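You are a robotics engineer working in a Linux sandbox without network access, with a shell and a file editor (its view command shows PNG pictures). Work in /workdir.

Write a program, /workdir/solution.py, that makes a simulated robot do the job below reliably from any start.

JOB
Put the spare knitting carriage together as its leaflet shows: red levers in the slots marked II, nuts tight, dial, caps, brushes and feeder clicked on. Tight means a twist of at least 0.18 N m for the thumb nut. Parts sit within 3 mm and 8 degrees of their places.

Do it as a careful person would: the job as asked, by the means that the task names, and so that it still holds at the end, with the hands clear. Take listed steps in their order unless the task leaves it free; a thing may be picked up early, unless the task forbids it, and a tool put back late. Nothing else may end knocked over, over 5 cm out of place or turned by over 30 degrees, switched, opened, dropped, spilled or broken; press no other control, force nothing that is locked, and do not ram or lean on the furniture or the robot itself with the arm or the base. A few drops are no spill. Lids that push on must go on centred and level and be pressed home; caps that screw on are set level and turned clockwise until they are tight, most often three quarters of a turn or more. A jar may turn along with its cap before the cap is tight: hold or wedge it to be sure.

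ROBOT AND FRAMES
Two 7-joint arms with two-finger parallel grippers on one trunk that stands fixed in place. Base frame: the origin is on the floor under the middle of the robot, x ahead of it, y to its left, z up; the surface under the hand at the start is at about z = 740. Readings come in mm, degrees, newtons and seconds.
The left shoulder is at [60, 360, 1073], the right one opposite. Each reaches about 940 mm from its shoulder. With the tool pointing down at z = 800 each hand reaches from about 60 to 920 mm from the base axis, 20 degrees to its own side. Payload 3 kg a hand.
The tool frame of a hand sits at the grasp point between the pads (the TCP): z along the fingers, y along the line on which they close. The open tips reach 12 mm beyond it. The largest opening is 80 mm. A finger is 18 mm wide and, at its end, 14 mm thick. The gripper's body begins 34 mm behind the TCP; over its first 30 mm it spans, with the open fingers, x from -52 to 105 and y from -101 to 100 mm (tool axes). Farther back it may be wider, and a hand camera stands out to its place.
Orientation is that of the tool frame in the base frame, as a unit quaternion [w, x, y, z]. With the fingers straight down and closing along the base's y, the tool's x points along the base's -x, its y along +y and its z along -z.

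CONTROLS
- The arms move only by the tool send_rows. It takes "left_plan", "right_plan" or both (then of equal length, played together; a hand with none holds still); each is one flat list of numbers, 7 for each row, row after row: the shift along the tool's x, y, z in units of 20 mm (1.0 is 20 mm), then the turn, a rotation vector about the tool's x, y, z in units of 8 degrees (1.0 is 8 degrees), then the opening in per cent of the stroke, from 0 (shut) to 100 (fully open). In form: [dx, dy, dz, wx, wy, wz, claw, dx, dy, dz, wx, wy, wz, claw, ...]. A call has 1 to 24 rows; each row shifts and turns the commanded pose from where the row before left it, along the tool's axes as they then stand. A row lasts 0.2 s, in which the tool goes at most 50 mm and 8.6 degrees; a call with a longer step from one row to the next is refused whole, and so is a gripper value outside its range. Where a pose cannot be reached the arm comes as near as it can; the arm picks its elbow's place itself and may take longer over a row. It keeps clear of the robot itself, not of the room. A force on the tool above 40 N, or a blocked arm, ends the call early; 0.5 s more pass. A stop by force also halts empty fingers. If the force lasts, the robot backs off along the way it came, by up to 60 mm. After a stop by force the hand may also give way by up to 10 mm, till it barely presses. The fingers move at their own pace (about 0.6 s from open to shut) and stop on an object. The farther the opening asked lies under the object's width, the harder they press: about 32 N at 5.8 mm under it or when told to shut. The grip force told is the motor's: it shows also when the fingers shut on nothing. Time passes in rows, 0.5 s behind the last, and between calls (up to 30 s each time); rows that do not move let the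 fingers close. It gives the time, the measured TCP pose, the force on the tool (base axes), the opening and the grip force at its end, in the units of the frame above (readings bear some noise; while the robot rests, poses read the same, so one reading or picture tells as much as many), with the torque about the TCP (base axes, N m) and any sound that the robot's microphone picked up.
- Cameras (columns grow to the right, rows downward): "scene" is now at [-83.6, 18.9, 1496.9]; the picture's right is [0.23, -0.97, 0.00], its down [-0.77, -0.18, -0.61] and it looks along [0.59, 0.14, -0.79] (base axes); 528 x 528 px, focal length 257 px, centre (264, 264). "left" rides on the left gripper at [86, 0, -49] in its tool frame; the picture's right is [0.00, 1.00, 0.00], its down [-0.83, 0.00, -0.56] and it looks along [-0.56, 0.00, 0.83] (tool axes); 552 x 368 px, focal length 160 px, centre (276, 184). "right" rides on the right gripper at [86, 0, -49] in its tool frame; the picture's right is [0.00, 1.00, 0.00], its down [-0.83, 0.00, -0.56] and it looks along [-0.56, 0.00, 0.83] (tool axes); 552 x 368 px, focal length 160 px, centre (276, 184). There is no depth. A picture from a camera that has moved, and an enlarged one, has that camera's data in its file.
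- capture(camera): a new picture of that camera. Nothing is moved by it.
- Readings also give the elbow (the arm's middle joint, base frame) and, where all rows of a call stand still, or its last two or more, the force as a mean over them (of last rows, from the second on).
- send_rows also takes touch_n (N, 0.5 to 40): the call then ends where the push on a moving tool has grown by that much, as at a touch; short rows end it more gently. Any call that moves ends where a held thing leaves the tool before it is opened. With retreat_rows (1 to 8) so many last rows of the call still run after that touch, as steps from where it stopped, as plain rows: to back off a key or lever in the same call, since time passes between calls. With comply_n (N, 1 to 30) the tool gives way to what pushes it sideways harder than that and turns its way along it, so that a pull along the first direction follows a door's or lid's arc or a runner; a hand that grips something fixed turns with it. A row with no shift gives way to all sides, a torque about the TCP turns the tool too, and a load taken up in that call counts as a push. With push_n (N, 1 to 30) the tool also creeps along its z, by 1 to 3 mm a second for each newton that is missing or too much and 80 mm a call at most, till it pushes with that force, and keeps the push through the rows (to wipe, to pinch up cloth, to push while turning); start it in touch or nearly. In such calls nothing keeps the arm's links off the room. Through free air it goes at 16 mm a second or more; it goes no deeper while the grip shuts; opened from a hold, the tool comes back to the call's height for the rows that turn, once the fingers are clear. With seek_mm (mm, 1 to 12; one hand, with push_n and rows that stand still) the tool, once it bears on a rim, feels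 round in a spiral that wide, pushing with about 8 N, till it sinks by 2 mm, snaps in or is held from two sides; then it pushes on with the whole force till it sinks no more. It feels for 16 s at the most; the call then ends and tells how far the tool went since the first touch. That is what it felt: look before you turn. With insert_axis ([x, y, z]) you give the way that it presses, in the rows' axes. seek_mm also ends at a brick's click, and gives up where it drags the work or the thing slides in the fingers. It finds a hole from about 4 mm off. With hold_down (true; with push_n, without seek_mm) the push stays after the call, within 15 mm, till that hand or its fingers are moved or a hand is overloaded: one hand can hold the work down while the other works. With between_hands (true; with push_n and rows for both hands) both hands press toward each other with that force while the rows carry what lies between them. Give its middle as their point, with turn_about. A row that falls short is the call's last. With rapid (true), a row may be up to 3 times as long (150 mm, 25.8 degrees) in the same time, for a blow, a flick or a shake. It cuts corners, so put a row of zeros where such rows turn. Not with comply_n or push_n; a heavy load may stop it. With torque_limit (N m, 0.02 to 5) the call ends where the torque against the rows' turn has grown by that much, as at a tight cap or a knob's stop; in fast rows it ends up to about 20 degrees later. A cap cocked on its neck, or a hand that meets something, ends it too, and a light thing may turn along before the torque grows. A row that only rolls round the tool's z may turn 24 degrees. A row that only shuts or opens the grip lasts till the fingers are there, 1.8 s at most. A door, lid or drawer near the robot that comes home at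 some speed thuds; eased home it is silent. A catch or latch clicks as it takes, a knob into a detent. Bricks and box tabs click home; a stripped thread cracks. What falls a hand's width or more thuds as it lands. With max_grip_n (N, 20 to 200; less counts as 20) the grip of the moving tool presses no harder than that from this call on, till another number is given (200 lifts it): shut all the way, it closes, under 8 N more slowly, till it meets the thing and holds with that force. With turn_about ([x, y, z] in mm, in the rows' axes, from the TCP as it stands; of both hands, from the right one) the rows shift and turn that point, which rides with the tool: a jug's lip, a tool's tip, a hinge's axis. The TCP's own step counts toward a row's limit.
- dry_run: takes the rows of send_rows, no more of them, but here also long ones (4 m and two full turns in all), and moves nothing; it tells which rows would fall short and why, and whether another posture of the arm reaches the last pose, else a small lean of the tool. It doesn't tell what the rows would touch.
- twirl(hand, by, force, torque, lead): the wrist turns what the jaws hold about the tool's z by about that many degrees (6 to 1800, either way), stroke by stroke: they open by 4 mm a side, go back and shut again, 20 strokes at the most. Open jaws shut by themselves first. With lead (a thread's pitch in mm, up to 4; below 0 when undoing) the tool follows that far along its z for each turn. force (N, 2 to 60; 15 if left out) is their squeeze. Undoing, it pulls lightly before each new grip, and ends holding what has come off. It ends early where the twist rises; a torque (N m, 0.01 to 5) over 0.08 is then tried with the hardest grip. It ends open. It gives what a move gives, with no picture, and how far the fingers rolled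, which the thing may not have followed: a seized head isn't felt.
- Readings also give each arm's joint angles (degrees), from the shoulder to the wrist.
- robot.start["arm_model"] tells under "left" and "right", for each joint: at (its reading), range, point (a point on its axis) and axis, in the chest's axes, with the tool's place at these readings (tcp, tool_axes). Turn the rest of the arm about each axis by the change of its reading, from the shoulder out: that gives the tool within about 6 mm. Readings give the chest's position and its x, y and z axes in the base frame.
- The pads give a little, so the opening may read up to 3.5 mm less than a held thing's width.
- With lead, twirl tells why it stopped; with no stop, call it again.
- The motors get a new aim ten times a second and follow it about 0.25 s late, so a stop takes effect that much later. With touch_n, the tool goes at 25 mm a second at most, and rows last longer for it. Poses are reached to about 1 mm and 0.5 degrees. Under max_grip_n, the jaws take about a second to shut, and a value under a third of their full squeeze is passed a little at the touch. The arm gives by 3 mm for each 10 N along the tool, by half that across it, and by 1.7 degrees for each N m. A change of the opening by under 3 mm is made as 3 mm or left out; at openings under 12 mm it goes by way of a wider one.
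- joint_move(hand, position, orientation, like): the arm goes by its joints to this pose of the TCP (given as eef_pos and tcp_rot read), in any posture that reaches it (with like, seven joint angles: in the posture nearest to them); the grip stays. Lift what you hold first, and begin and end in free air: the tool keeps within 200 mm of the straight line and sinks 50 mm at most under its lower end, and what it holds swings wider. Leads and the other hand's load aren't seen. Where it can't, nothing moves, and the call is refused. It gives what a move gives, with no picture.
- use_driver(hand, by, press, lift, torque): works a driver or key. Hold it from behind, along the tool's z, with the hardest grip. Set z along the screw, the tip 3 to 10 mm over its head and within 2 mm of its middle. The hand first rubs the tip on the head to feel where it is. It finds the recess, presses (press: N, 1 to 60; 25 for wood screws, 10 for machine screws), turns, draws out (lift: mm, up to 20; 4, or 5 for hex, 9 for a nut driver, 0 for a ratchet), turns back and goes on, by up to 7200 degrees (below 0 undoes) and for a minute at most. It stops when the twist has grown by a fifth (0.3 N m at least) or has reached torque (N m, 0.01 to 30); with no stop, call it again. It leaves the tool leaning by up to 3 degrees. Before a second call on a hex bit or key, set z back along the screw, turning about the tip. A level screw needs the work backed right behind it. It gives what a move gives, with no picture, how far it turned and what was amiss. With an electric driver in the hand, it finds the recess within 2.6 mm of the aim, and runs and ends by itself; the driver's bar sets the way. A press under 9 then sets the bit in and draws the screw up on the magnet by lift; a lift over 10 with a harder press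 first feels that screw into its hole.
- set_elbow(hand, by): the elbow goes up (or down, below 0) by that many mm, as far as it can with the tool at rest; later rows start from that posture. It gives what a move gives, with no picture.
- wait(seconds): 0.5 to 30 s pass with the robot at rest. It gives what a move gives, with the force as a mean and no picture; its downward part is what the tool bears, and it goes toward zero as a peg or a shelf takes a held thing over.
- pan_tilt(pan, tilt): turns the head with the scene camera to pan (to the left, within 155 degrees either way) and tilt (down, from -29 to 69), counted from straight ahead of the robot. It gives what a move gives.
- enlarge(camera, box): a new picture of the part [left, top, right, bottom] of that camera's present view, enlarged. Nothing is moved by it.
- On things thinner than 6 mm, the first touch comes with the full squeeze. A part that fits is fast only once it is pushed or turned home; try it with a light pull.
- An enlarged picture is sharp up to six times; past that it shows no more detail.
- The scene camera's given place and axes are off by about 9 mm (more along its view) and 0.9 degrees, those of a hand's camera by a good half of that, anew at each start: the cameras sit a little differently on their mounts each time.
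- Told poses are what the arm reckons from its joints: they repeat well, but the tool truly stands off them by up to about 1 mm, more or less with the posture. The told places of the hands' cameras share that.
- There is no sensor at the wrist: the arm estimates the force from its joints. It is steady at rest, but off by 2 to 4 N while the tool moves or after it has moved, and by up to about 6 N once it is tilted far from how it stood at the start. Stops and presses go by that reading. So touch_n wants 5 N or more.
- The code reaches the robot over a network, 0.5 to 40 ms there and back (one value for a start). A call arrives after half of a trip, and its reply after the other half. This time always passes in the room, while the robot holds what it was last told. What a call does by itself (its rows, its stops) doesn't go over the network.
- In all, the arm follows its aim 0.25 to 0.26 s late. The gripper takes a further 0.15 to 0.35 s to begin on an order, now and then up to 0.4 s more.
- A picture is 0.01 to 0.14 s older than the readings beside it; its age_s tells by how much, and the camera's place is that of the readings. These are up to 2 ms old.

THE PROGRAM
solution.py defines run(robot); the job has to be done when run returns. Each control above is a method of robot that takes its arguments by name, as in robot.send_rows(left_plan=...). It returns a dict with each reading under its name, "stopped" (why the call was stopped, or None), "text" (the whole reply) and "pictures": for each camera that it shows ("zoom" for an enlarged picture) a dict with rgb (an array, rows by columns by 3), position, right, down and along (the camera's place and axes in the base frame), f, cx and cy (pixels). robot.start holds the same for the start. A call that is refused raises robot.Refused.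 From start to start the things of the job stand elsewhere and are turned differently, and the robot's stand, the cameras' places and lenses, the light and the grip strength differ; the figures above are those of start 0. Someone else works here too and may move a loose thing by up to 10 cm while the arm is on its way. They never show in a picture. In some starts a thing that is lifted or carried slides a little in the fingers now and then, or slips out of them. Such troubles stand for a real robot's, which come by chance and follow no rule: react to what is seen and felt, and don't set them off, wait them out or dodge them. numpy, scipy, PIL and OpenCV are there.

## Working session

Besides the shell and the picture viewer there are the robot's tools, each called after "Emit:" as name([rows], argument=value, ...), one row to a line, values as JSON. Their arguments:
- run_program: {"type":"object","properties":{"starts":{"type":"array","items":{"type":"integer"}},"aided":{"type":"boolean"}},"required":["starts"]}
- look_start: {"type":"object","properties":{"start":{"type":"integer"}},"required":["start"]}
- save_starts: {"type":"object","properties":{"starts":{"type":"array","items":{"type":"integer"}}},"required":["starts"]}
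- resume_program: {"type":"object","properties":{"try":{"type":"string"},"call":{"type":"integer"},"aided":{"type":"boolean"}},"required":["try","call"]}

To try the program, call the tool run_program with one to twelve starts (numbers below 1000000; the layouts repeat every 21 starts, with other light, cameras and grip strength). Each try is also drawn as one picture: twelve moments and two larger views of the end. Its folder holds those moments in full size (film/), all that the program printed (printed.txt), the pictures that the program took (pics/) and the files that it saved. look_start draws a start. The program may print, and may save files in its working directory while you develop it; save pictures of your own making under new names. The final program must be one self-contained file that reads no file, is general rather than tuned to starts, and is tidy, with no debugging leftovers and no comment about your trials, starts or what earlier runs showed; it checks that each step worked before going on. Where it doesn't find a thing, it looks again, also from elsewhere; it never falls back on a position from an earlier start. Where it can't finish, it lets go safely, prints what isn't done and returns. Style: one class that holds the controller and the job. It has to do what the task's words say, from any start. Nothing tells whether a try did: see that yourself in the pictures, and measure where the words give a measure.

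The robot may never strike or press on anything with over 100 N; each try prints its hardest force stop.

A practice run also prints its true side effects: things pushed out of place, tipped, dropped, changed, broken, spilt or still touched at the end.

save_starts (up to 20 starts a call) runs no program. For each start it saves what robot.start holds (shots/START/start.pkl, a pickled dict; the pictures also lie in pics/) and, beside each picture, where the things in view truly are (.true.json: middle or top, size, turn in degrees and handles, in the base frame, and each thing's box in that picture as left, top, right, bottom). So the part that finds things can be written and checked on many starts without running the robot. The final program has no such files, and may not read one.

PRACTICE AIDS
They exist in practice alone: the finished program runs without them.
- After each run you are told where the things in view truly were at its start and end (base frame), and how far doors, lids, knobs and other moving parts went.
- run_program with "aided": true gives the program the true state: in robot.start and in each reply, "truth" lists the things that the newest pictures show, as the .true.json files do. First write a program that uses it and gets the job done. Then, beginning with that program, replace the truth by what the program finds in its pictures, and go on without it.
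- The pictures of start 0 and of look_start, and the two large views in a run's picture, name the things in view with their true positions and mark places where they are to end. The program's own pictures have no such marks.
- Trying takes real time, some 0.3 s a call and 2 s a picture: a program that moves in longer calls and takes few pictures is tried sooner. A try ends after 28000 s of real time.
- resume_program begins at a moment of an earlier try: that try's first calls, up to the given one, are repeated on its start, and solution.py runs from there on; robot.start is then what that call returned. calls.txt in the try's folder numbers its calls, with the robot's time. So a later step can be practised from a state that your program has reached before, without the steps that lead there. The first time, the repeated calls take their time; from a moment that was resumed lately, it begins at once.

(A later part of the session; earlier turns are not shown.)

Emit:
run_program(starts=[5,7,18,23,26,27,30,39])

```text
start 5: the program ran to its end; ended at 2344 s after 1178 calls; force stops 0; side effects: none; picture: runs/029_start5/film.png
truly, at the start (base frame, mm): raising cam middle [575.0, -184.0, 747.0], turned 102.0 degrees; stitch cam middle [665.0, -207.0, 747.0], turned 13.0 degrees; stitch cam middle [725.0, -29.0, 747.0], turned -179.0 degrees; loose hold lever middle [483.0, -27.0, 756.0], turned -143.0 degrees; loose slip lever middle [627.0, -309.0, 756.0], turned 76.0 degrees; loose hold lever middle [842.0, -152.0, 756.0], turned -162.0 degrees; loose slip lever middle [626.0, -124.0, 756.0], turned 104.0 degrees; carriage cover middle [564.0, 545.0, 759.0], turned -105.0 degrees; dial ring middle [332.0, 45.0, 744.0], turned -71.0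 degrees; loose carriage handle middle [748.0, 481.0, 766.0], turned -104.0 degrees; counter tripper middle [475.0, 123.0, 749.0], turned -122.0 degrees; sinker plate middle [345.0, 272.0, 747.0], turned 40.0 degrees; numbered dial middle [490.0, -99.0, 748.0], turned -157.0 degrees; handle cap middle [694.0, -90.0, 748.0], turned -174.0 degrees; handle cap middle [581.0, -275.0, 748.0], turned -136.0 degrees; thumb nut middle [754.0, 73.0, 750.0], turned 61.0 degrees
truly, at the end (base frame, mm): raising cam middle [693.0, 150.0, 769.0], turned 90.0 degrees; stitch cam middle [633.0, 186.0, 769.0], turned -90.0 degrees; stitch cam middle [632.0, 115.0, 769.0], turned 90.0 degrees; loose hold lever middle [629.0, 62.0, 778.0], turned -90.0 degrees; loose slip lever middle [699.0, 62.0, 778.0], turned -90.0 degrees; loose hold lever middle [630.0, 237.0, 778.0], turned 90.0 degrees; loose slip lever middle [699.0, 237.0, 778.0], turned 90.0 degrees; carriage cover middle [663.0, 149.0, 781.0], turned -90.0 degrees; dial ring middle [639.0, 151.0, 790.0], turned 64.0 degrees; loose carriage handle middle [748.0, 481.0, 766.0], turned -104.0 degrees; counter tripper middle [716.0, 149.0, 795.0], turned -89.0 degrees; sinker plate middle [345.0, 272.0, 747.0], turned 40.0 degrees; numbered dial middle [447.0, 145.0, 748.0], turned 120.0 degrees; handle cap middle [694.0, -90.0, 748.0], turned -174.0 degrees; handle cap middle [581.0, -275.0, 748.0], turned -136.0 degrees; thumb nut middle [754.0, 73.0, 750.0], turned 61.0 degrees
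 77  137s DROPPED the stitch cam slipped out of the fingers [627.40 104.30 815.50]
166  297s DROPPED the raising cam slipped out of the fingers [633.90 110.70 827.60]
226  399s DROPPED the hold lever slipped out of the fingers [571.00 145.60 850.70]
358  718s DROPPED the hold lever slipped out of the fingers [709.40 -159.70 806.20]
615 1192s DROPPED the tripper slipped out of the fingers [622.40 148.10 869.60]
725 1436s DROPPED the ring slipped out of the fingers [619.40 142.50 847.10]
793 1544s DROPPED the dial slipped out of the fingers [639.60 148.40 853.50]
865 1646s DROPPED the dial slipped out of the fingers [568.80 109.70 846.00]
1178 2344s EXCEPTION Traceback (most recent call last):
  Fi "solution.py", line 2050, in assemble
    checkpoint(self)  #DEV
    ~~~~~~~~~~^^^^^^
  File "solution.py", line 2180, in checkpoint
    raise SystemExit('dev time limit')
SystemExit: dev time limit

start 7: the program ran to its end; ended at 2002 s after 2001 calls; force stops 0; side effects: none; picture: runs/029_start7/film.png
truly, at the start (base frame, mm): raising cam middle [482.0, 220.0, 747.0], turned 146.0 degrees; stitch cam middle [402.0, -131.0, 747.0], turned -81.0 degrees; stitch cam middle [881.0, -91.0, 747.0], turned -125.0 degrees; loose hold lever middle [378.0, 56.0, 756.0], turned 25.0 degrees; loose slip lever middle [891.0, -191.0, 756.0], turned -131.0 degrees; loose hold lever middle [499.0, 5.0, 756.0], turned 25.0 degrees; loose slip lever middle [733.0, -65.0, 756.0], turned 74.0 degrees; carriage cover middle [615.0, 491.0, 759.0], turned -95.0 degrees; dial ring middle [603.0, -243.0, 744.0], turned -27.0 degrees; loose carriage handle middle [863.0, 521.0, 766.0], turned 82.0 degrees; counter tripper middle [741.0, -271.0, 749.0], turned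 177.0 degrees; sinker plate middle [394.0, 459.0, 758.0], turned 76.0 degrees; numbered dial middle [699.0, -350.0, 748.0], turned -39.0 degrees; handle cap middle [384.0, -226.0, 748.0], turned 129.0 degrees; handle cap middle [448.0, 113.0, 748.0], turned 124.0 degrees; thumb nut middle [400.0, -41.0, 750.0], turned -18.0 degrees
truly, at the end (base frame, mm): raising cam middle [552.0, 122.0, 778.0], turned 42.0 degrees; stitch cam middle [633.0, 115.0, 769.0], turned -90.0 degrees; stitch cam middle [632.0, 186.0, 769.0], turned -90.0 degrees; loose hold lever middle [378.0, 56.0, 756.0], turned 25.0 degrees; loose slip lever middle [891.0, -191.0, 756.0], turned -131.0 degrees; loose hold lever middle [499.0, 5.0, 756.0], turned 25.0 degrees; loose slip lever middle [733.0, -65.0, 756.0], turned 74.0 degrees; carriage cover middle [615.0, 491.0, 759.0], turned -95.0 degrees; dial ring middle [603.0, -243.0, 744.0], turned -27.0 degrees; loose carriage handle middle [863.0, 521.0, 766.0], turned 82.0 degrees; counter tripper middle [741.0, -271.0, 749.0], turned 177.0 degrees; sinker plate middle [394.0, 459.0, 758.0], turned 76.0 degrees; numbered dial middle [699.0, -350.0, 748.0], turned -39.0 degrees; handle cap middle [384.0, -226.0, 748.0], turned 129.0 degrees; thumb nut middle [400.0, -41.0, 750.0], turned -18.0 degrees; brush wheel middle [796.0, -151.0, 749.0], turned -64.0 degrees
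raising cam - a raising cam was not found
558  802s TROUBLE fit a raising cam - a raising cam was not found
606  841s TROUBLE fit a raising cam - a raising cam was not found
654  880s TROUBLE fit a raising cam - a raising cam was not found
702  920s TROUBLE fit a raising cam - a raising cam was not found
750  959s TROUBLE fit a raising cam - a raising cam was not found
798  998s TROUBLE fit a raising cam - a raising cam was not found
846 1037s TROUBLE fit a raising cam - a raising cam was not found
894 1077s TROUBLE fit a raising cam - a raising cam was not found
942 1117s TROUBLE fit a raising cam - a raising cam was not found
990 1158s TROUBLE fit a raising cam - a raising cam was not found
1038 1198s TROUBLE fit a raising cam - a raising cam was not found
1086 1238s TROUBLE fit a raising cam - a raising cam was not found
1134 1277s TROUBLE fit a raising cam - a raising cam was not found
1182 1316s TROUBLE fit a raising cam - a raising cam was not found
1230 1356s TROUBLE fit a raising cam - a raising cam was not found
1278 1395s TROUBLE fit a raising cam - a raising cam was not found
1326 1433s TROUBLE fit a raising cam - a raising cam was not found
1374 1472s TROUBLE fit a raising cam - a raising cam was not found
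1422 1511s TROUBLE fit a raising cam - a raising cam was not found
1470 1550s TROUBLE fit a raising cam - a raising cam was not found
1518 1589s TROUBLE fit a raising cam - a raising cam was not found
1566 1629s TROUBLE fit a raising cam - a raising cam was not found
1614 1669s TROUBLE fit a raising cam - a raising cam was not found
1662 1710s TROUBLE fit a raising cam - a raising cam was not found
1710 1752s TROUBLE fit a raising cam - a raising cam was not found
1758 1792s TROUBLE fit a raising cam - a raising cam was not found
1806 1835s TROUBLE fit a raising cam - a raising cam was not found
1855 1877s TROUBLE fit a raising cam - a raising cam was not found
1903 1918s TROUBLE fit a raising cam - a raising cam was not found
1951 1959s TROUBLE fit a raising cam - a raising cam was not found
1999 1998s TROUBLE fit a raising cam - a raising cam was not found
Giving up: there seems to be no way to fit a raising cam.
Not done: fit a raising cam, fit a hold lever, fit a hold lever, fit a slip lever, fit a slip lever, fit a cover, fit a tripper, fit a ring, fit a dial, fit a handle, fit a cap, fit a cap, fit a sinker plate, fit a nut, run a nut down, fit a nut, run a nut down, tighten a nut, tighten a nut, fit a feeder, fit a brush, fit a brush.

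start 18: the program ran to its end; ended at 2017 s after 1058 calls; force stops 0; side effects: none; picture: runs/029_start18/film.png
truly, at the start (base frame, mm): raising cam middle [589.0, -99.0, 747.0], turned 135.0 degrees; stitch cam middle [870.0, -116.0, 747.0], turned -63.0 degrees; stitch cam middle [844.0, -190.0, 747.0], turned 97.0 degrees; loose hold lever middle [455.0, 180.0, 756.0], turned 91.0 degrees; loose slip lever middle [502.0, 220.0, 756.0], turned -117.0 degrees; loose hold lever middle [365.0, -210.0, 756.0], turned -66.0 degrees; loose slip lever middle [520.0, -252.0, 756.0], turned 9.0 degrees; carriage cover middle [679.0, 468.0, 759.0], turned -89.0 degrees; dial ring middle [487.0, -155.0, 744.0], turned -131.0 degrees; loose carriage handle middle [889.0, 500.0, 766.0], turned -159.0 degrees; counter tripper middle [490.0, -338.0, 749.0], turned -71.0 degrees; sinker plate middle [413.0, 360.0, 747.0], turned -122.0 degrees; numbered dial middle [595.0, -269.0, 748.0], turned 110.0 degrees; handle cap middle [441.0, 50.0, 748.0], turned 175.0 degrees; handle cap middle [322.0, 53.0, 748.0], turned 66.0 degrees; thumb nut middle [758.0, 109.0, 750.0], turned -107.0 degrees
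truly, at the end (base frame, mm): 
 75  145s DROPPED the stitch cam slipped out of the fingers [678.10 -178.90 808.20]
104  212s DROPPED the stitch cam slipped out of the fingers [658.80 -151.40 804.20]
197  381s DROPPED the raising cam slipped out of the fingers [664.00 124.20 844.50]
296  567s DROPPED the hold lever slipped out of the fingers [317.40 124.90 793.70]
489  870s DROPPED the cap slipped out of the fingers [647.30 205.00 864.60]
590 1014s DROPPED the nut slipped out of the fingers [568.30 106.70 849.90]
717 1280s DROPPED the nut slipped out of the fingers [568.00 106.80 842.20]
751 1330s TROUBLE fit a nut - the fingers cannot get at the nut
816 1474s TROUBLE fit a nut - the fingers cannot get at the nut
Giving up: there seems to be no way to clear away the nut.
Not done: clear away the nut, fit a nut, run a nut down, fit a nut, run a nut down, tighten a nut, tighten a nut, fit a feeder, fit a brush, fit a brush.

start 23: the program ran to its end; ended at 3378 s after 1680 calls; force stops 0; side effects: none; picture: runs/029_start23/film.png
truly, at the start (base frame, mm): raising cam middle [475.0, -53.0, 747.0], turned -24.0 degrees; stitch cam middle [387.0, -161.0, 747.0], turned -35.0 degrees; stitch cam middle [562.0, -157.0, 747.0], turned 97.0 degrees; loose hold lever middle [813.0, -10.0, 756.0], turned 86.0 degrees; loose slip lever middle [564.0, -239.0, 756.0], turned -133.0 degrees; loose hold lever middle [886.0, -181.0, 756.0], turned 9.0 degrees; loose slip lever middle [847.0, -404.0, 756.0], turned 142.0 degrees; carriage cover middle [679.0, 444.0, 759.0], turned -86.0 degrees; dial ring middle [637.0, -220.0, 744.0], turned 85.0 degrees; loose carriage handle middle [930.0, 427.0, 766.0], turned 136.0 degrees; counter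 tripper middle [620.0, -301.0, 749.0], turned 27.0 degrees; sinker plate middle [425.0, 323.0, 753.0], turned 27.0 degrees; numbered dial middle [719.0, -421.0, 748.0], turned -25.0 degrees; handle cap middle [816.0, 175.0, 748.0], turned 96.0 degrees; handle cap middle [399.0, -261.0, 748.0], turned -139.0 degrees; thumb nut middle [511.0, 137.0, 750.0], turned -38.0 degrees
truly, at the end (base frame, mm): raising cam middle [744.0, 100.0, 769.0], turned 90.0 degrees; stitch cam middle [684.0, 136.0, 769.0], turned -90.0 degrees; stitch cam middle [684.0, 64.0, 769.0], turned -89.0 degrees; loose hold lever middle [680.0, 12.0, 778.0], turned -90.0 degrees; loose slip lever middle [749.0, 188.0, 778.0], turned 90.0 degrees; loose slip lever middle [750.0, 12.0, 778.0], turned -90.0 degrees; carriage cover middle [713.0, 100.0, 781.0], turned -90.0 degrees; dial ring middle [689.0, 100.0, 790.0], turned 39.0 degrees; loose carriage handle middle [725.0, 100.0, 812.0], turned 90.0 degrees; counter tripper middle [766.0, 100.0, 795.0], turned -90.0 degrees; sinker plate middle [606.0, 99.0, 769.0], turned -90.0 degrees; numbered dial middle [689.0, 100.0, 803.0], turned -54.0 degrees; handle cap middle [725.0, 32.0, 802.0], turned 60.0 degrees; handle cap middle [725.0, 168.0, 802.0], turned -94.0 degrees; thumb nut middle [609.0, 127.0, 776.0], turned 64.0 degrees; brush wheel middle [734.0, -136.0, 749.0], turned 148.0 degrees
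 75  143s DROPPED the stitch cam slipped out of the fingers [622.70 98.50 810.20]
103  194s DROPPED the stitch cam slipped out of the fingers [670.90 133.40 809.80]
187  322s DROPPED the raising cam slipped out of the fingers [744.20 100.30 821.20]
244  444s DROPPED the raising cam slipped out of the fingers [561.50 42.40 804.10]
291  518s DROPPED the hold lever slipped out of the fingers [641.40 -90.40 804.00]
325  598s DROPPED the hold lever slipped out of the fingers [773.60 -172.80 812.80]
566 1108s DROPPED the slip lever slipped out of the fingers [722.30 133.30 875.40]
682 1307s DROPPED the cover slipped out of the fingers [717.00 176.90 897.10]
813 1560s DROPPED the tripper slipped out of the fingers [745.70 62.40 863.30]
977 1914s DROPPED the handle slipped out of the fingers [765.90 405.60 826.00]
1065 2047s DROPPED the sinker plate slipped out of the fingers [592.10 100.70 849.00]
1157 2253s DROPPED the nut slipped out of the fingers [619.00 142.60 846.40]
1346 2624s TROUBLE fit a nut - a nut was not found
1501 2965s TROUBLE fit a nut - a nut was not found
1678 3372s TROUBLE fit a nut - a nut was not found
1680 3378s EXCEPTION Traceback (most recent call last):
  Fi "solution.py", line 2050, in assemble
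    checkpoint(self)  #DEV
    ~~~~~~~~~~^^^^^^
  File "solution.py", line 2180, in checkpoint
    raise SystemExit('dev time limit')
SystemExit: dev time limit

start 26: the program ran to its end; ended at 1719 s after 745 calls; force stops 0; side effects: none; picture: runs/029_start26/film.png
truly, at the start (base frame, mm): raising cam middle [575.0, -184.0, 747.0], turned 102.0 degrees; stitch cam middle [665.0, -207.0, 747.0], turned 13.0 degrees; stitch cam middle [725.0, -29.0, 747.0], turned -179.0 degrees; loose hold lever middle [483.0, -26.0, 756.0], turned -143.0 degrees; loose slip lever middle [627.0, -309.0, 756.0], turned 76.0 degrees; loose hold lever middle [842.0, -152.0, 756.0], turned -162.0 degrees; loose slip lever middle [626.0, -124.0, 756.0], turned 104.0 degrees; carriage cover middle [564.0, 545.0, 759.0], turned -105.0 degrees; dial ring middle [332.0, 45.0, 744.0], turned -71.0 degrees; loose carriage handle middle [748.0, 482.0, 766.0], turned -104.0 degrees; counter tripper middle [475.0, 123.0, 749.0], turned -122.0 degrees; sinker plate middle [345.0, 272.0, 747.0], turned 40.0 degrees; numbered dial middle [490.0, -99.0, 748.0], turned -157.0 degrees; handle cap middle [694.0, -90.0, 748.0], turned -174.0 degrees; handle cap middle [582.0, -275.0, 748.0], turned -136.0 degrees; thumb nut middle [754.0, 73.0, 750.0], turned 61.0 degrees
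truly, at the end (base frame, mm): raising cam middle [692.0, 151.0, 769.0], turned -90.0 degrees; stitch cam middle [632.0, 187.0, 769.0], turned -90.0 degrees; stitch cam middle [632.0, 114.0, 769.0], turned -90.0 degrees; loose hold lever middle [630.0, 239.0, 778.0], turned 90.0 degrees; loose slip lever middle [698.0, 239.0, 778.0], turned 90.0 degrees; loose hold lever middle [629.0, 63.0, 778.0], turned -90.0 degrees; loose slip lever middle [637.0, 145.0, 769.0], turned 116.0 degrees; carriage cover middle [564.0, 545.0, 759.0], turned -105.0 degrees; dial ring middle [332.0, 45.0, 744.0], turned -71.0 degrees; loose carriage handle middle [748.0, 482.0, 766.0], turned -104.0 degrees; counter tripper middle [475.0, 123.0, 749.0], turned -122.0 degrees; sinker plate middle [345.0, 272.0, 747.0], turned 40.0 degrees; numbered dial middle [490.0, -99.0, 748.0], turned -157.0 degrees; handle cap middle [694.0, -90.0, 748.0], turned -174.0 degrees; handle cap middle [582.0, -275.0, 748.0], turned -136.0 degrees; thumb nut middle [754.0, 73.0, 750.0], turned 61.0 degrees
 97  169s DROPPED the raising cam slipped out of the fingers [528.70 26.40 826.40]
186  316s DROPPED the hold lever slipped out of the fingers [629.90 47.00 833.20]
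332  643s DROPPED the slip lever slipped out of the fingers [685.30 187.30 864.10]
499 1032s DROPPED the slip lever slipped out of the fingers [624.90 -166.50 804.20]
540 1105s TROUBLE fit a slip lever - the fingers cannot get at the slip lever
556 1133s TROUBLE fit a slip lever - the fingers cannot get at the slip lever
571 1183s TROUBLE fit a slip lever - the fingers cannot get at the slip lever
587 1223s TROUBLE fit a slip lever - the fingers cannot get at the slip lever
602 1270s TROUBLE fit a slip lever - the fingers cannot get at the slip lever
618 1307s TROUBLE fit a slip lever - the fingers cannot get at the slip lever
634 1355s TROUBLE fit a slip lever - the fingers cannot get at the slip lever
650 1405s TROUBLE fit a slip lever - the fingers cannot get at the slip lever
665 1460s TROUBLE fit a slip lever - the fingers cannot get at the slip lever
681 1508s TROUBLE fit a slip lever - the fingers cannot get at the slip lever
696 1567s TROUBLE fit a slip lever - the fingers cannot get at the slip lever
711 1609s TROUBLE fit a slip lever - the fingers cannot get at the slip lever
726 1648s TROUBLE fit a slip lever - the fingers cannot get at the slip lever
742 1687s TROUBLE fit a slip lever - the fingers cannot get at the slip lever
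Giving up: there seems to be no way to find the slip lever.
Not done: find the slip lever, fit a slip lever, fit a cover, fit a tripper, fit a ring, fit a dial, fit a handle, fit a cap, fit a cap, fit a sinker plate, fit a nut, run a nut down, fit a nut, run a nut down, tighten a nut, tighten a nut, fit a feeder, fit a brush, fit a brush.

start 27: the program ran to its end; ended at 2703 s after 1466 calls; force stops 0; side effects: none; picture: runs/029_start27/film.png
truly, at the start (base frame, mm): raising cam middle [423.0, 174.0, 747.0], turned -57.0 degrees; stitch cam middle [487.0, 36.0, 747.0], turned -65.0 degrees; stitch cam middle [472.0, -42.0, 747.0], turned 141.0 degrees; loose hold lever middle [619.0, -133.0, 756.0], turned -160.0 degrees; loose slip lever middle [545.0, -36.0, 756.0], turned 69.0 degrees; loose hold lever middle [442.0, 107.0, 756.0], turned -164.0 degrees; loose slip lever middle [563.0, 80.0, 756.0], turned -165.0 degrees; carriage cover middle [682.0, 557.0, 759.0], turned -72.0 degrees; dial ring middle [650.0, 27.0, 744.0], turned -75.0 degrees; loose carriage handle middle [841.0, 644.0, 766.0], turned -65.0 degrees; counter tripper middle [690.0, -179.0, 749.0], turned 76.0 degrees; sinker plate middle [423.0, 369.0, 747.0], turned 75.0 degrees; numbered dial middle [322.0, 31.0, 748.0], turned 59.0 degrees; handle cap middle [744.0, 0.0, 748.0], turned 106.0 degrees; handle cap middle [567.0, -158.0, 748.0], turned -20.0 degrees; thumb nut middle [624.0, -182.0, 750.0], turned -161.0 degrees
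truly, at the end (base frame, mm): raising cam middle [693.0, 249.0, 769.0], turned -90.0 degrees; stitch cam middle [633.0, 213.0, 769.0], turned 90.0 degrees; stitch cam middle [633.0, 285.0, 769.0], turned -90.0 degrees; loose hold lever middle [630.0, 162.0, 778.0], turned -90.0 degrees; loose slip lever middle [699.0, 337.0, 778.0], turned 90.0 degrees; loose hold lever middle [630.0, 337.0, 778.0], turned 90.0 degrees; loose slip lever middle [699.0, 161.0, 778.0], turned -90.0 degrees; carriage cover middle [663.0, 249.0, 781.0], turned -90.0 degrees; dial ring middle [639.0, 250.0, 790.0], turned -12.0 degrees; loose carriage handle middle [675.0, 250.0, 812.0], turned -90.0 degrees; counter tripper middle [715.0, 249.0, 795.0], turned -90.0 degrees; sinker plate middle [556.0, 250.0, 769.0], turned -90.0 degrees; numbered dial middle [639.0, 250.0, 803.0], turned 135.0 degrees; handle cap middle [675.0, 182.0, 802.0], turned -59.0 degrees; handle cap middle [675.0, 318.0, 802.0], turned 11.0 degrees; thumb nut middle [568.0, 293.0, 774.0], turned -138.0 degrees
 61  118s DROPPED the stitch cam slipped out of the fingers [554.80 250.50 835.20]
276  534s DROPPED the slip lever slipped out of the fingers [651.60 124.80 864.90]
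457  863s DROPPED the slip lever slipped out of the fingers [686.60 137.30 861.50]
555 1042s DROPPED the slip lever slipped out of the fingers [602.30 2.50 802.80]
668 1247s DROPPED the tripper slipped out of the fingers [707.00 249.60 840.90]
780 1420s DROPPED the handle slipped out of the fingers [678.30 327.20 898.60]
934 1757s DROPPED the cap slipped out of the fingers [686.70 148.30 855.10]
1001 1873s DROPPED the cap slipped out of the fingers [666.10 17.50 800.10]
1079 2001s DROPPED the sinker plate slipped out of the fingers [442.70 295.30 817.70]
1342 2478s DROPPED the feeder slipped out of the fingers [746.60 1.90 805.50]
The carriage is put together.

start 30: the program ran to its end; ended at 3830 s after 1869 calls; force stops 0; side effects: none; picture: runs/029_start30/film.png
truly, at the start (base frame, mm): raising cam middle [625.0, 6.0, 747.0], turned 17.0 degrees; stitch cam middle [762.0, -64.0, 747.0], turned -3.0 degrees; stitch cam middle [467.0, -1.0, 747.0], turned 36.0 degrees; loose hold lever middle [469.0, 247.0, 756.0], turned 30.0 degrees; loose slip lever middle [860.0, -58.0, 756.0], turned -85.0 degrees; loose hold lever middle [334.0, 40.0, 756.0], turned -57.0 degrees; loose slip lever middle [620.0, -67.0, 756.0], turned 137.0 degrees; carriage cover middle [665.0, 611.0, 759.0], turned 78.0 degrees; dial ring middle [519.0, -178.0, 744.0], turned -178.0 degrees; loose carriage handle middle [889.0, 589.0, 766.0], turned -116.0 degrees; counter tripper middle [438.0, -122.0, 749.0], turned 151.0 degrees; sinker plate middle [347.0, 428.0, 747.0], turned 166.0 degrees; numbered dial middle [334.0, -49.0, 748.0], turned -60.0 degrees; handle cap middle [483.0, 117.0, 748.0], turned 122.0 degrees; handle cap middle [501.0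, 54.0, 748.0], turned -10.0 degrees; thumb nut middle [753.0, 327.0, 750.0], turned 80.0 degrees
truly, at the end (base frame, mm): raising cam middle [693.0, 250.0, 769.0], turned -90.0 degrees; stitch cam middle [633.0, 213.0, 769.0], turned -90.0 degrees; stitch cam middle [633.0, 286.0, 769.0], turned -89.0 degrees; loose hold lever middle [630.0, 161.0, 778.0], turned -90.0 degrees; loose slip lever middle [699.0, 162.0, 778.0], turned -90.0 degrees; loose slip lever middle [699.0, 338.0, 778.0], turned 90.0 degrees; carriage cover middle [664.0, 249.0, 781.0], turned -90.0 degrees; dial ring middle [640.0, 249.0, 790.0], turned -104.0 degrees; loose carriage handle middle [675.0, 250.0, 812.0], turned -89.0 degrees; counter tripper middle [717.0, 250.0, 795.0], turned -89.0 degrees; sinker plate middle [556.0, 249.0, 769.0], turned -90.0 degrees; numbered dial middle [639.0, 250.0, 803.0], turned 89.0 degrees; handle cap middle [675.0, 318.0, 802.0], turned 139.0 degrees; handle cap middle [675.0, 182.0, 802.0], turned 9.0 degrees; thumb nut middle [568.0, 206.0, 775.0], turned -45.0 degrees; brush wheel middle [623.0, -198.0, 749.0], turned 122.0 degrees
 73  139s DROPPED the stitch cam slipped out of the fingers [485.80 204.90 808.40]
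156  264s DROPPED the hold lever slipped out of the fingers [545.40 297.60 824.00]
187  314s DROPPED the hold lever slipped out of the fingers [563.30 279.50 847.30]
216  373s DROPPED the hold lever slipped out of the fingers [455.30 255.30 821.80]
276  496s DROPPED the hold lever slipped out of the fingers [420.70 172.80 795.60]
381  685s DROPPED the slip lever slipped out of the fingers [686.80 305.40 879.80]
495  897s DROPPED the slip lever slipped out of the fingers [689.60 121.50 844.20]
595 1073s DROPPED the tripper slipped out of the fingers [598.00 99.40 837.70]
666 1190s DROPPED the dial slipped out of the fingers [562.50 175.60 833.20]
728 1284s DROPPED the handle slipped out of the fingers [692.40 617.40 845.70]
815 1413s DROPPED the sinker plate slipped out of the fingers [527.20 264.00 836.20]
905 1608s DROPPED the nut slipped out of the fingers [659.70 -19.60 804.60]
1180 2210s TROUBLE fit a nut - a nut was not found
1404 2691s TROUBLE fit a nut - a nut was not found
1634 3264s TROUBLE fit a nut - a nut was not found
1867 3816s TROUBLE fit a nut - a nut was not found
1869 3830s EXCEPTION Traceback (most recent call last):
  Fi "solution.py", line 2050, in assemble
    checkpoint(self)  #DEV
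    ~~~~~~~~~~^^^^^^
  File "solution.py", line 2180, in checkpoint
    raise SystemExit('dev time limit')
SystemExit: dev time limit

start 39: the program ran to its end; ended at 1957 s after 944 calls; force stops 0; side effects: none; picture: runs/029_start39/film.png
truly, at the start (base frame, mm): raising cam middle [589.0, -99.0, 747.0], turned 135.0 degrees; stitch cam middle [870.0, -116.0, 747.0], turned -63.0 degrees; stitch cam middle [844.0, -190.0, 747.0], turned 97.0 degrees; loose hold lever middle [455.0, 180.0, 756.0], turned 91.0 degrees; loose slip lever middle [502.0, 220.0, 756.0], turned -117.0 degrees; loose hold lever middle [365.0, -210.0, 756.0], turned -66.0 degrees; loose slip lever middle [520.0, -252.0, 756.0], turned 9.0 degrees; carriage cover middle [679.0, 468.0, 759.0], turned -89.0 degrees; dial ring middle [487.0, -155.0, 744.0], turned -131.0 degrees; loose carriage handle middle [889.0, 500.0, 766.0], turned -159.0 degrees; counter tripper middle [490.0, -338.0, 749.0], turned -71.0 degrees; sinker plate middle [413.0, 360.0, 747.0], turned -122.0 degrees; numbered dial middle [595.0, -269.0, 748.0], turned 110.0 degrees; handle cap middle [441.0, 50.0, 748.0], turned 175.0 degrees; thumb nut middle [758.0, 109.0, 750.0], turned -107.0 degrees; brush wheel middle [663.0, -89.0, 749.0], turned -110.0 degrees
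truly, at the end (base frame, mm): raising cam middle [692.0, 150.0, 769.0], turned 90.0 degrees; stitch cam middle [632.0, 113.0, 769.0], turned -90.0 degrees; stitch cam middle [632.0, 185.0, 769.0], turned -90.0 degrees; loose hold lever middle [629.0, 62.0, 778.0], turned -90.0 degrees; loose slip lever middle [689.0, -10.0, 747.0], turned -117.0 degrees; loose hold lever middle [629.0, 238.0, 778.0], turned 90.0 degrees; loose slip lever middle [698.0, 238.0, 778.0], turned 91.0 degrees; carriage cover middle [679.0, 468.0, 759.0], turned -89.0 degrees; dial ring middle [487.0, -155.0, 744.0], turned -131.0 degrees; loose carriage handle middle [889.0, 500.0, 766.0], turned -159.0 degrees; counter tripper middle [490.0, -338.0, 749.0], turned -71.0 degrees; sinker plate middle [413.0, 360.0, 747.0], turned -122.0 degrees; numbered dial middle [595.0, -269.0, 748.0], turned 110.0 degrees; handle cap middle [322.0, 53.0, 748.0], turned 66.0 degrees; thumb nut middle [709.0, -34.0, 750.0], turned -153.0 degrees; brush wheel middle [663.0, -89.0, 749.0], turned -110.0 degrees
108  196s DROPPED the stitch cam slipped out of the fingers [745.00 -151.70 805.70]
162  291s DROPPED the raising cam slipped out of the fingers [663.50 123.40 839.00]
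304  559s DROPPED the hold lever slipped out of the fingers [576.10 61.60 853.40]
406  744s DROPPED the slip lever slipped out of the fingers [675.60 65.00 881.20]
483  912s TROUBLE fit a slip lever - the fingers cannot get at the slip lever
497  945s TROUBLE fit a slip lever - the fingers cannot get at the slip lever
524 1003s TROUBLE fit a slip lever - the fingers cannot get at the slip lever
539 1039s TROUBLE fit a slip lever - the fingers cannot get at the slip lever
553 1075s TROUBLE fit a slip lever - the fingers cannot get at the slip lever
588 1146s TROUBLE fit a slip lever - the fingers cannot get at the slip lever
618 1210s TROUBLE fit a slip lever - the fingers cannot get at the slip lever
633 1254s TROUBLE fit a slip lever - the fingers cannot get at the slip lever
670 1318s TROUBLE fit a slip lever - the fingers cannot get at the slip lever
684 1361s TROUBLE fit a slip lever - the fingers cannot get at the slip lever
711 1415s TROUBLE fit a slip lever - the fingers cannot get at the slip lever
746 1490s TROUBLE fit a slip lever - the fingers cannot get at the slip lever
783 1567s TROUBLE fit a slip lever - the fingers cannot get at the slip lever
811 1644s TROUBLE fit a slip lever - the fingers cannot get at the slip lever
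847 1717s TROUBLE fit a slip lever - the fingers cannot get at the slip lever
882 1790s TROUBLE fit a slip lever - the fingers cannot get at the slip lever
909 1859s TROUBLE fit a slip lever - the fingers cannot get at the slip lever
Giving up: there seems to be no way to fit a slip lever.
Not done: fit a slip lever, fit a cover, fit a tripper, fit a ring, fit a dial, fit a handle, fit a cap, fit a cap, fit a sinker plate, fit a nut, run a nut down, fit a nut, run a nut down, tighten a nut, tighten a nut, fit a feeder, fit a brush, fit a brush.
```

```bash
cd /workdir; wc -l src/*; ls runs | tail -20
```

```text
   214 src/a_geom.py
   238 src/b_vision.py
   479 src/c_things.py
   541 src/d_job.py
   620 src/e_job.py
   115 src/z_dev.py
  2207 total
027_start5
027_start7
027_start8
027_start9
028_start23
028_start24
028_start26
028_start27
028_start28
028_start30
028_start34
028_start39
029_start18
029_start23
029_start26
029_start27
029_start30
029_start39
029_start5
029_start7
```

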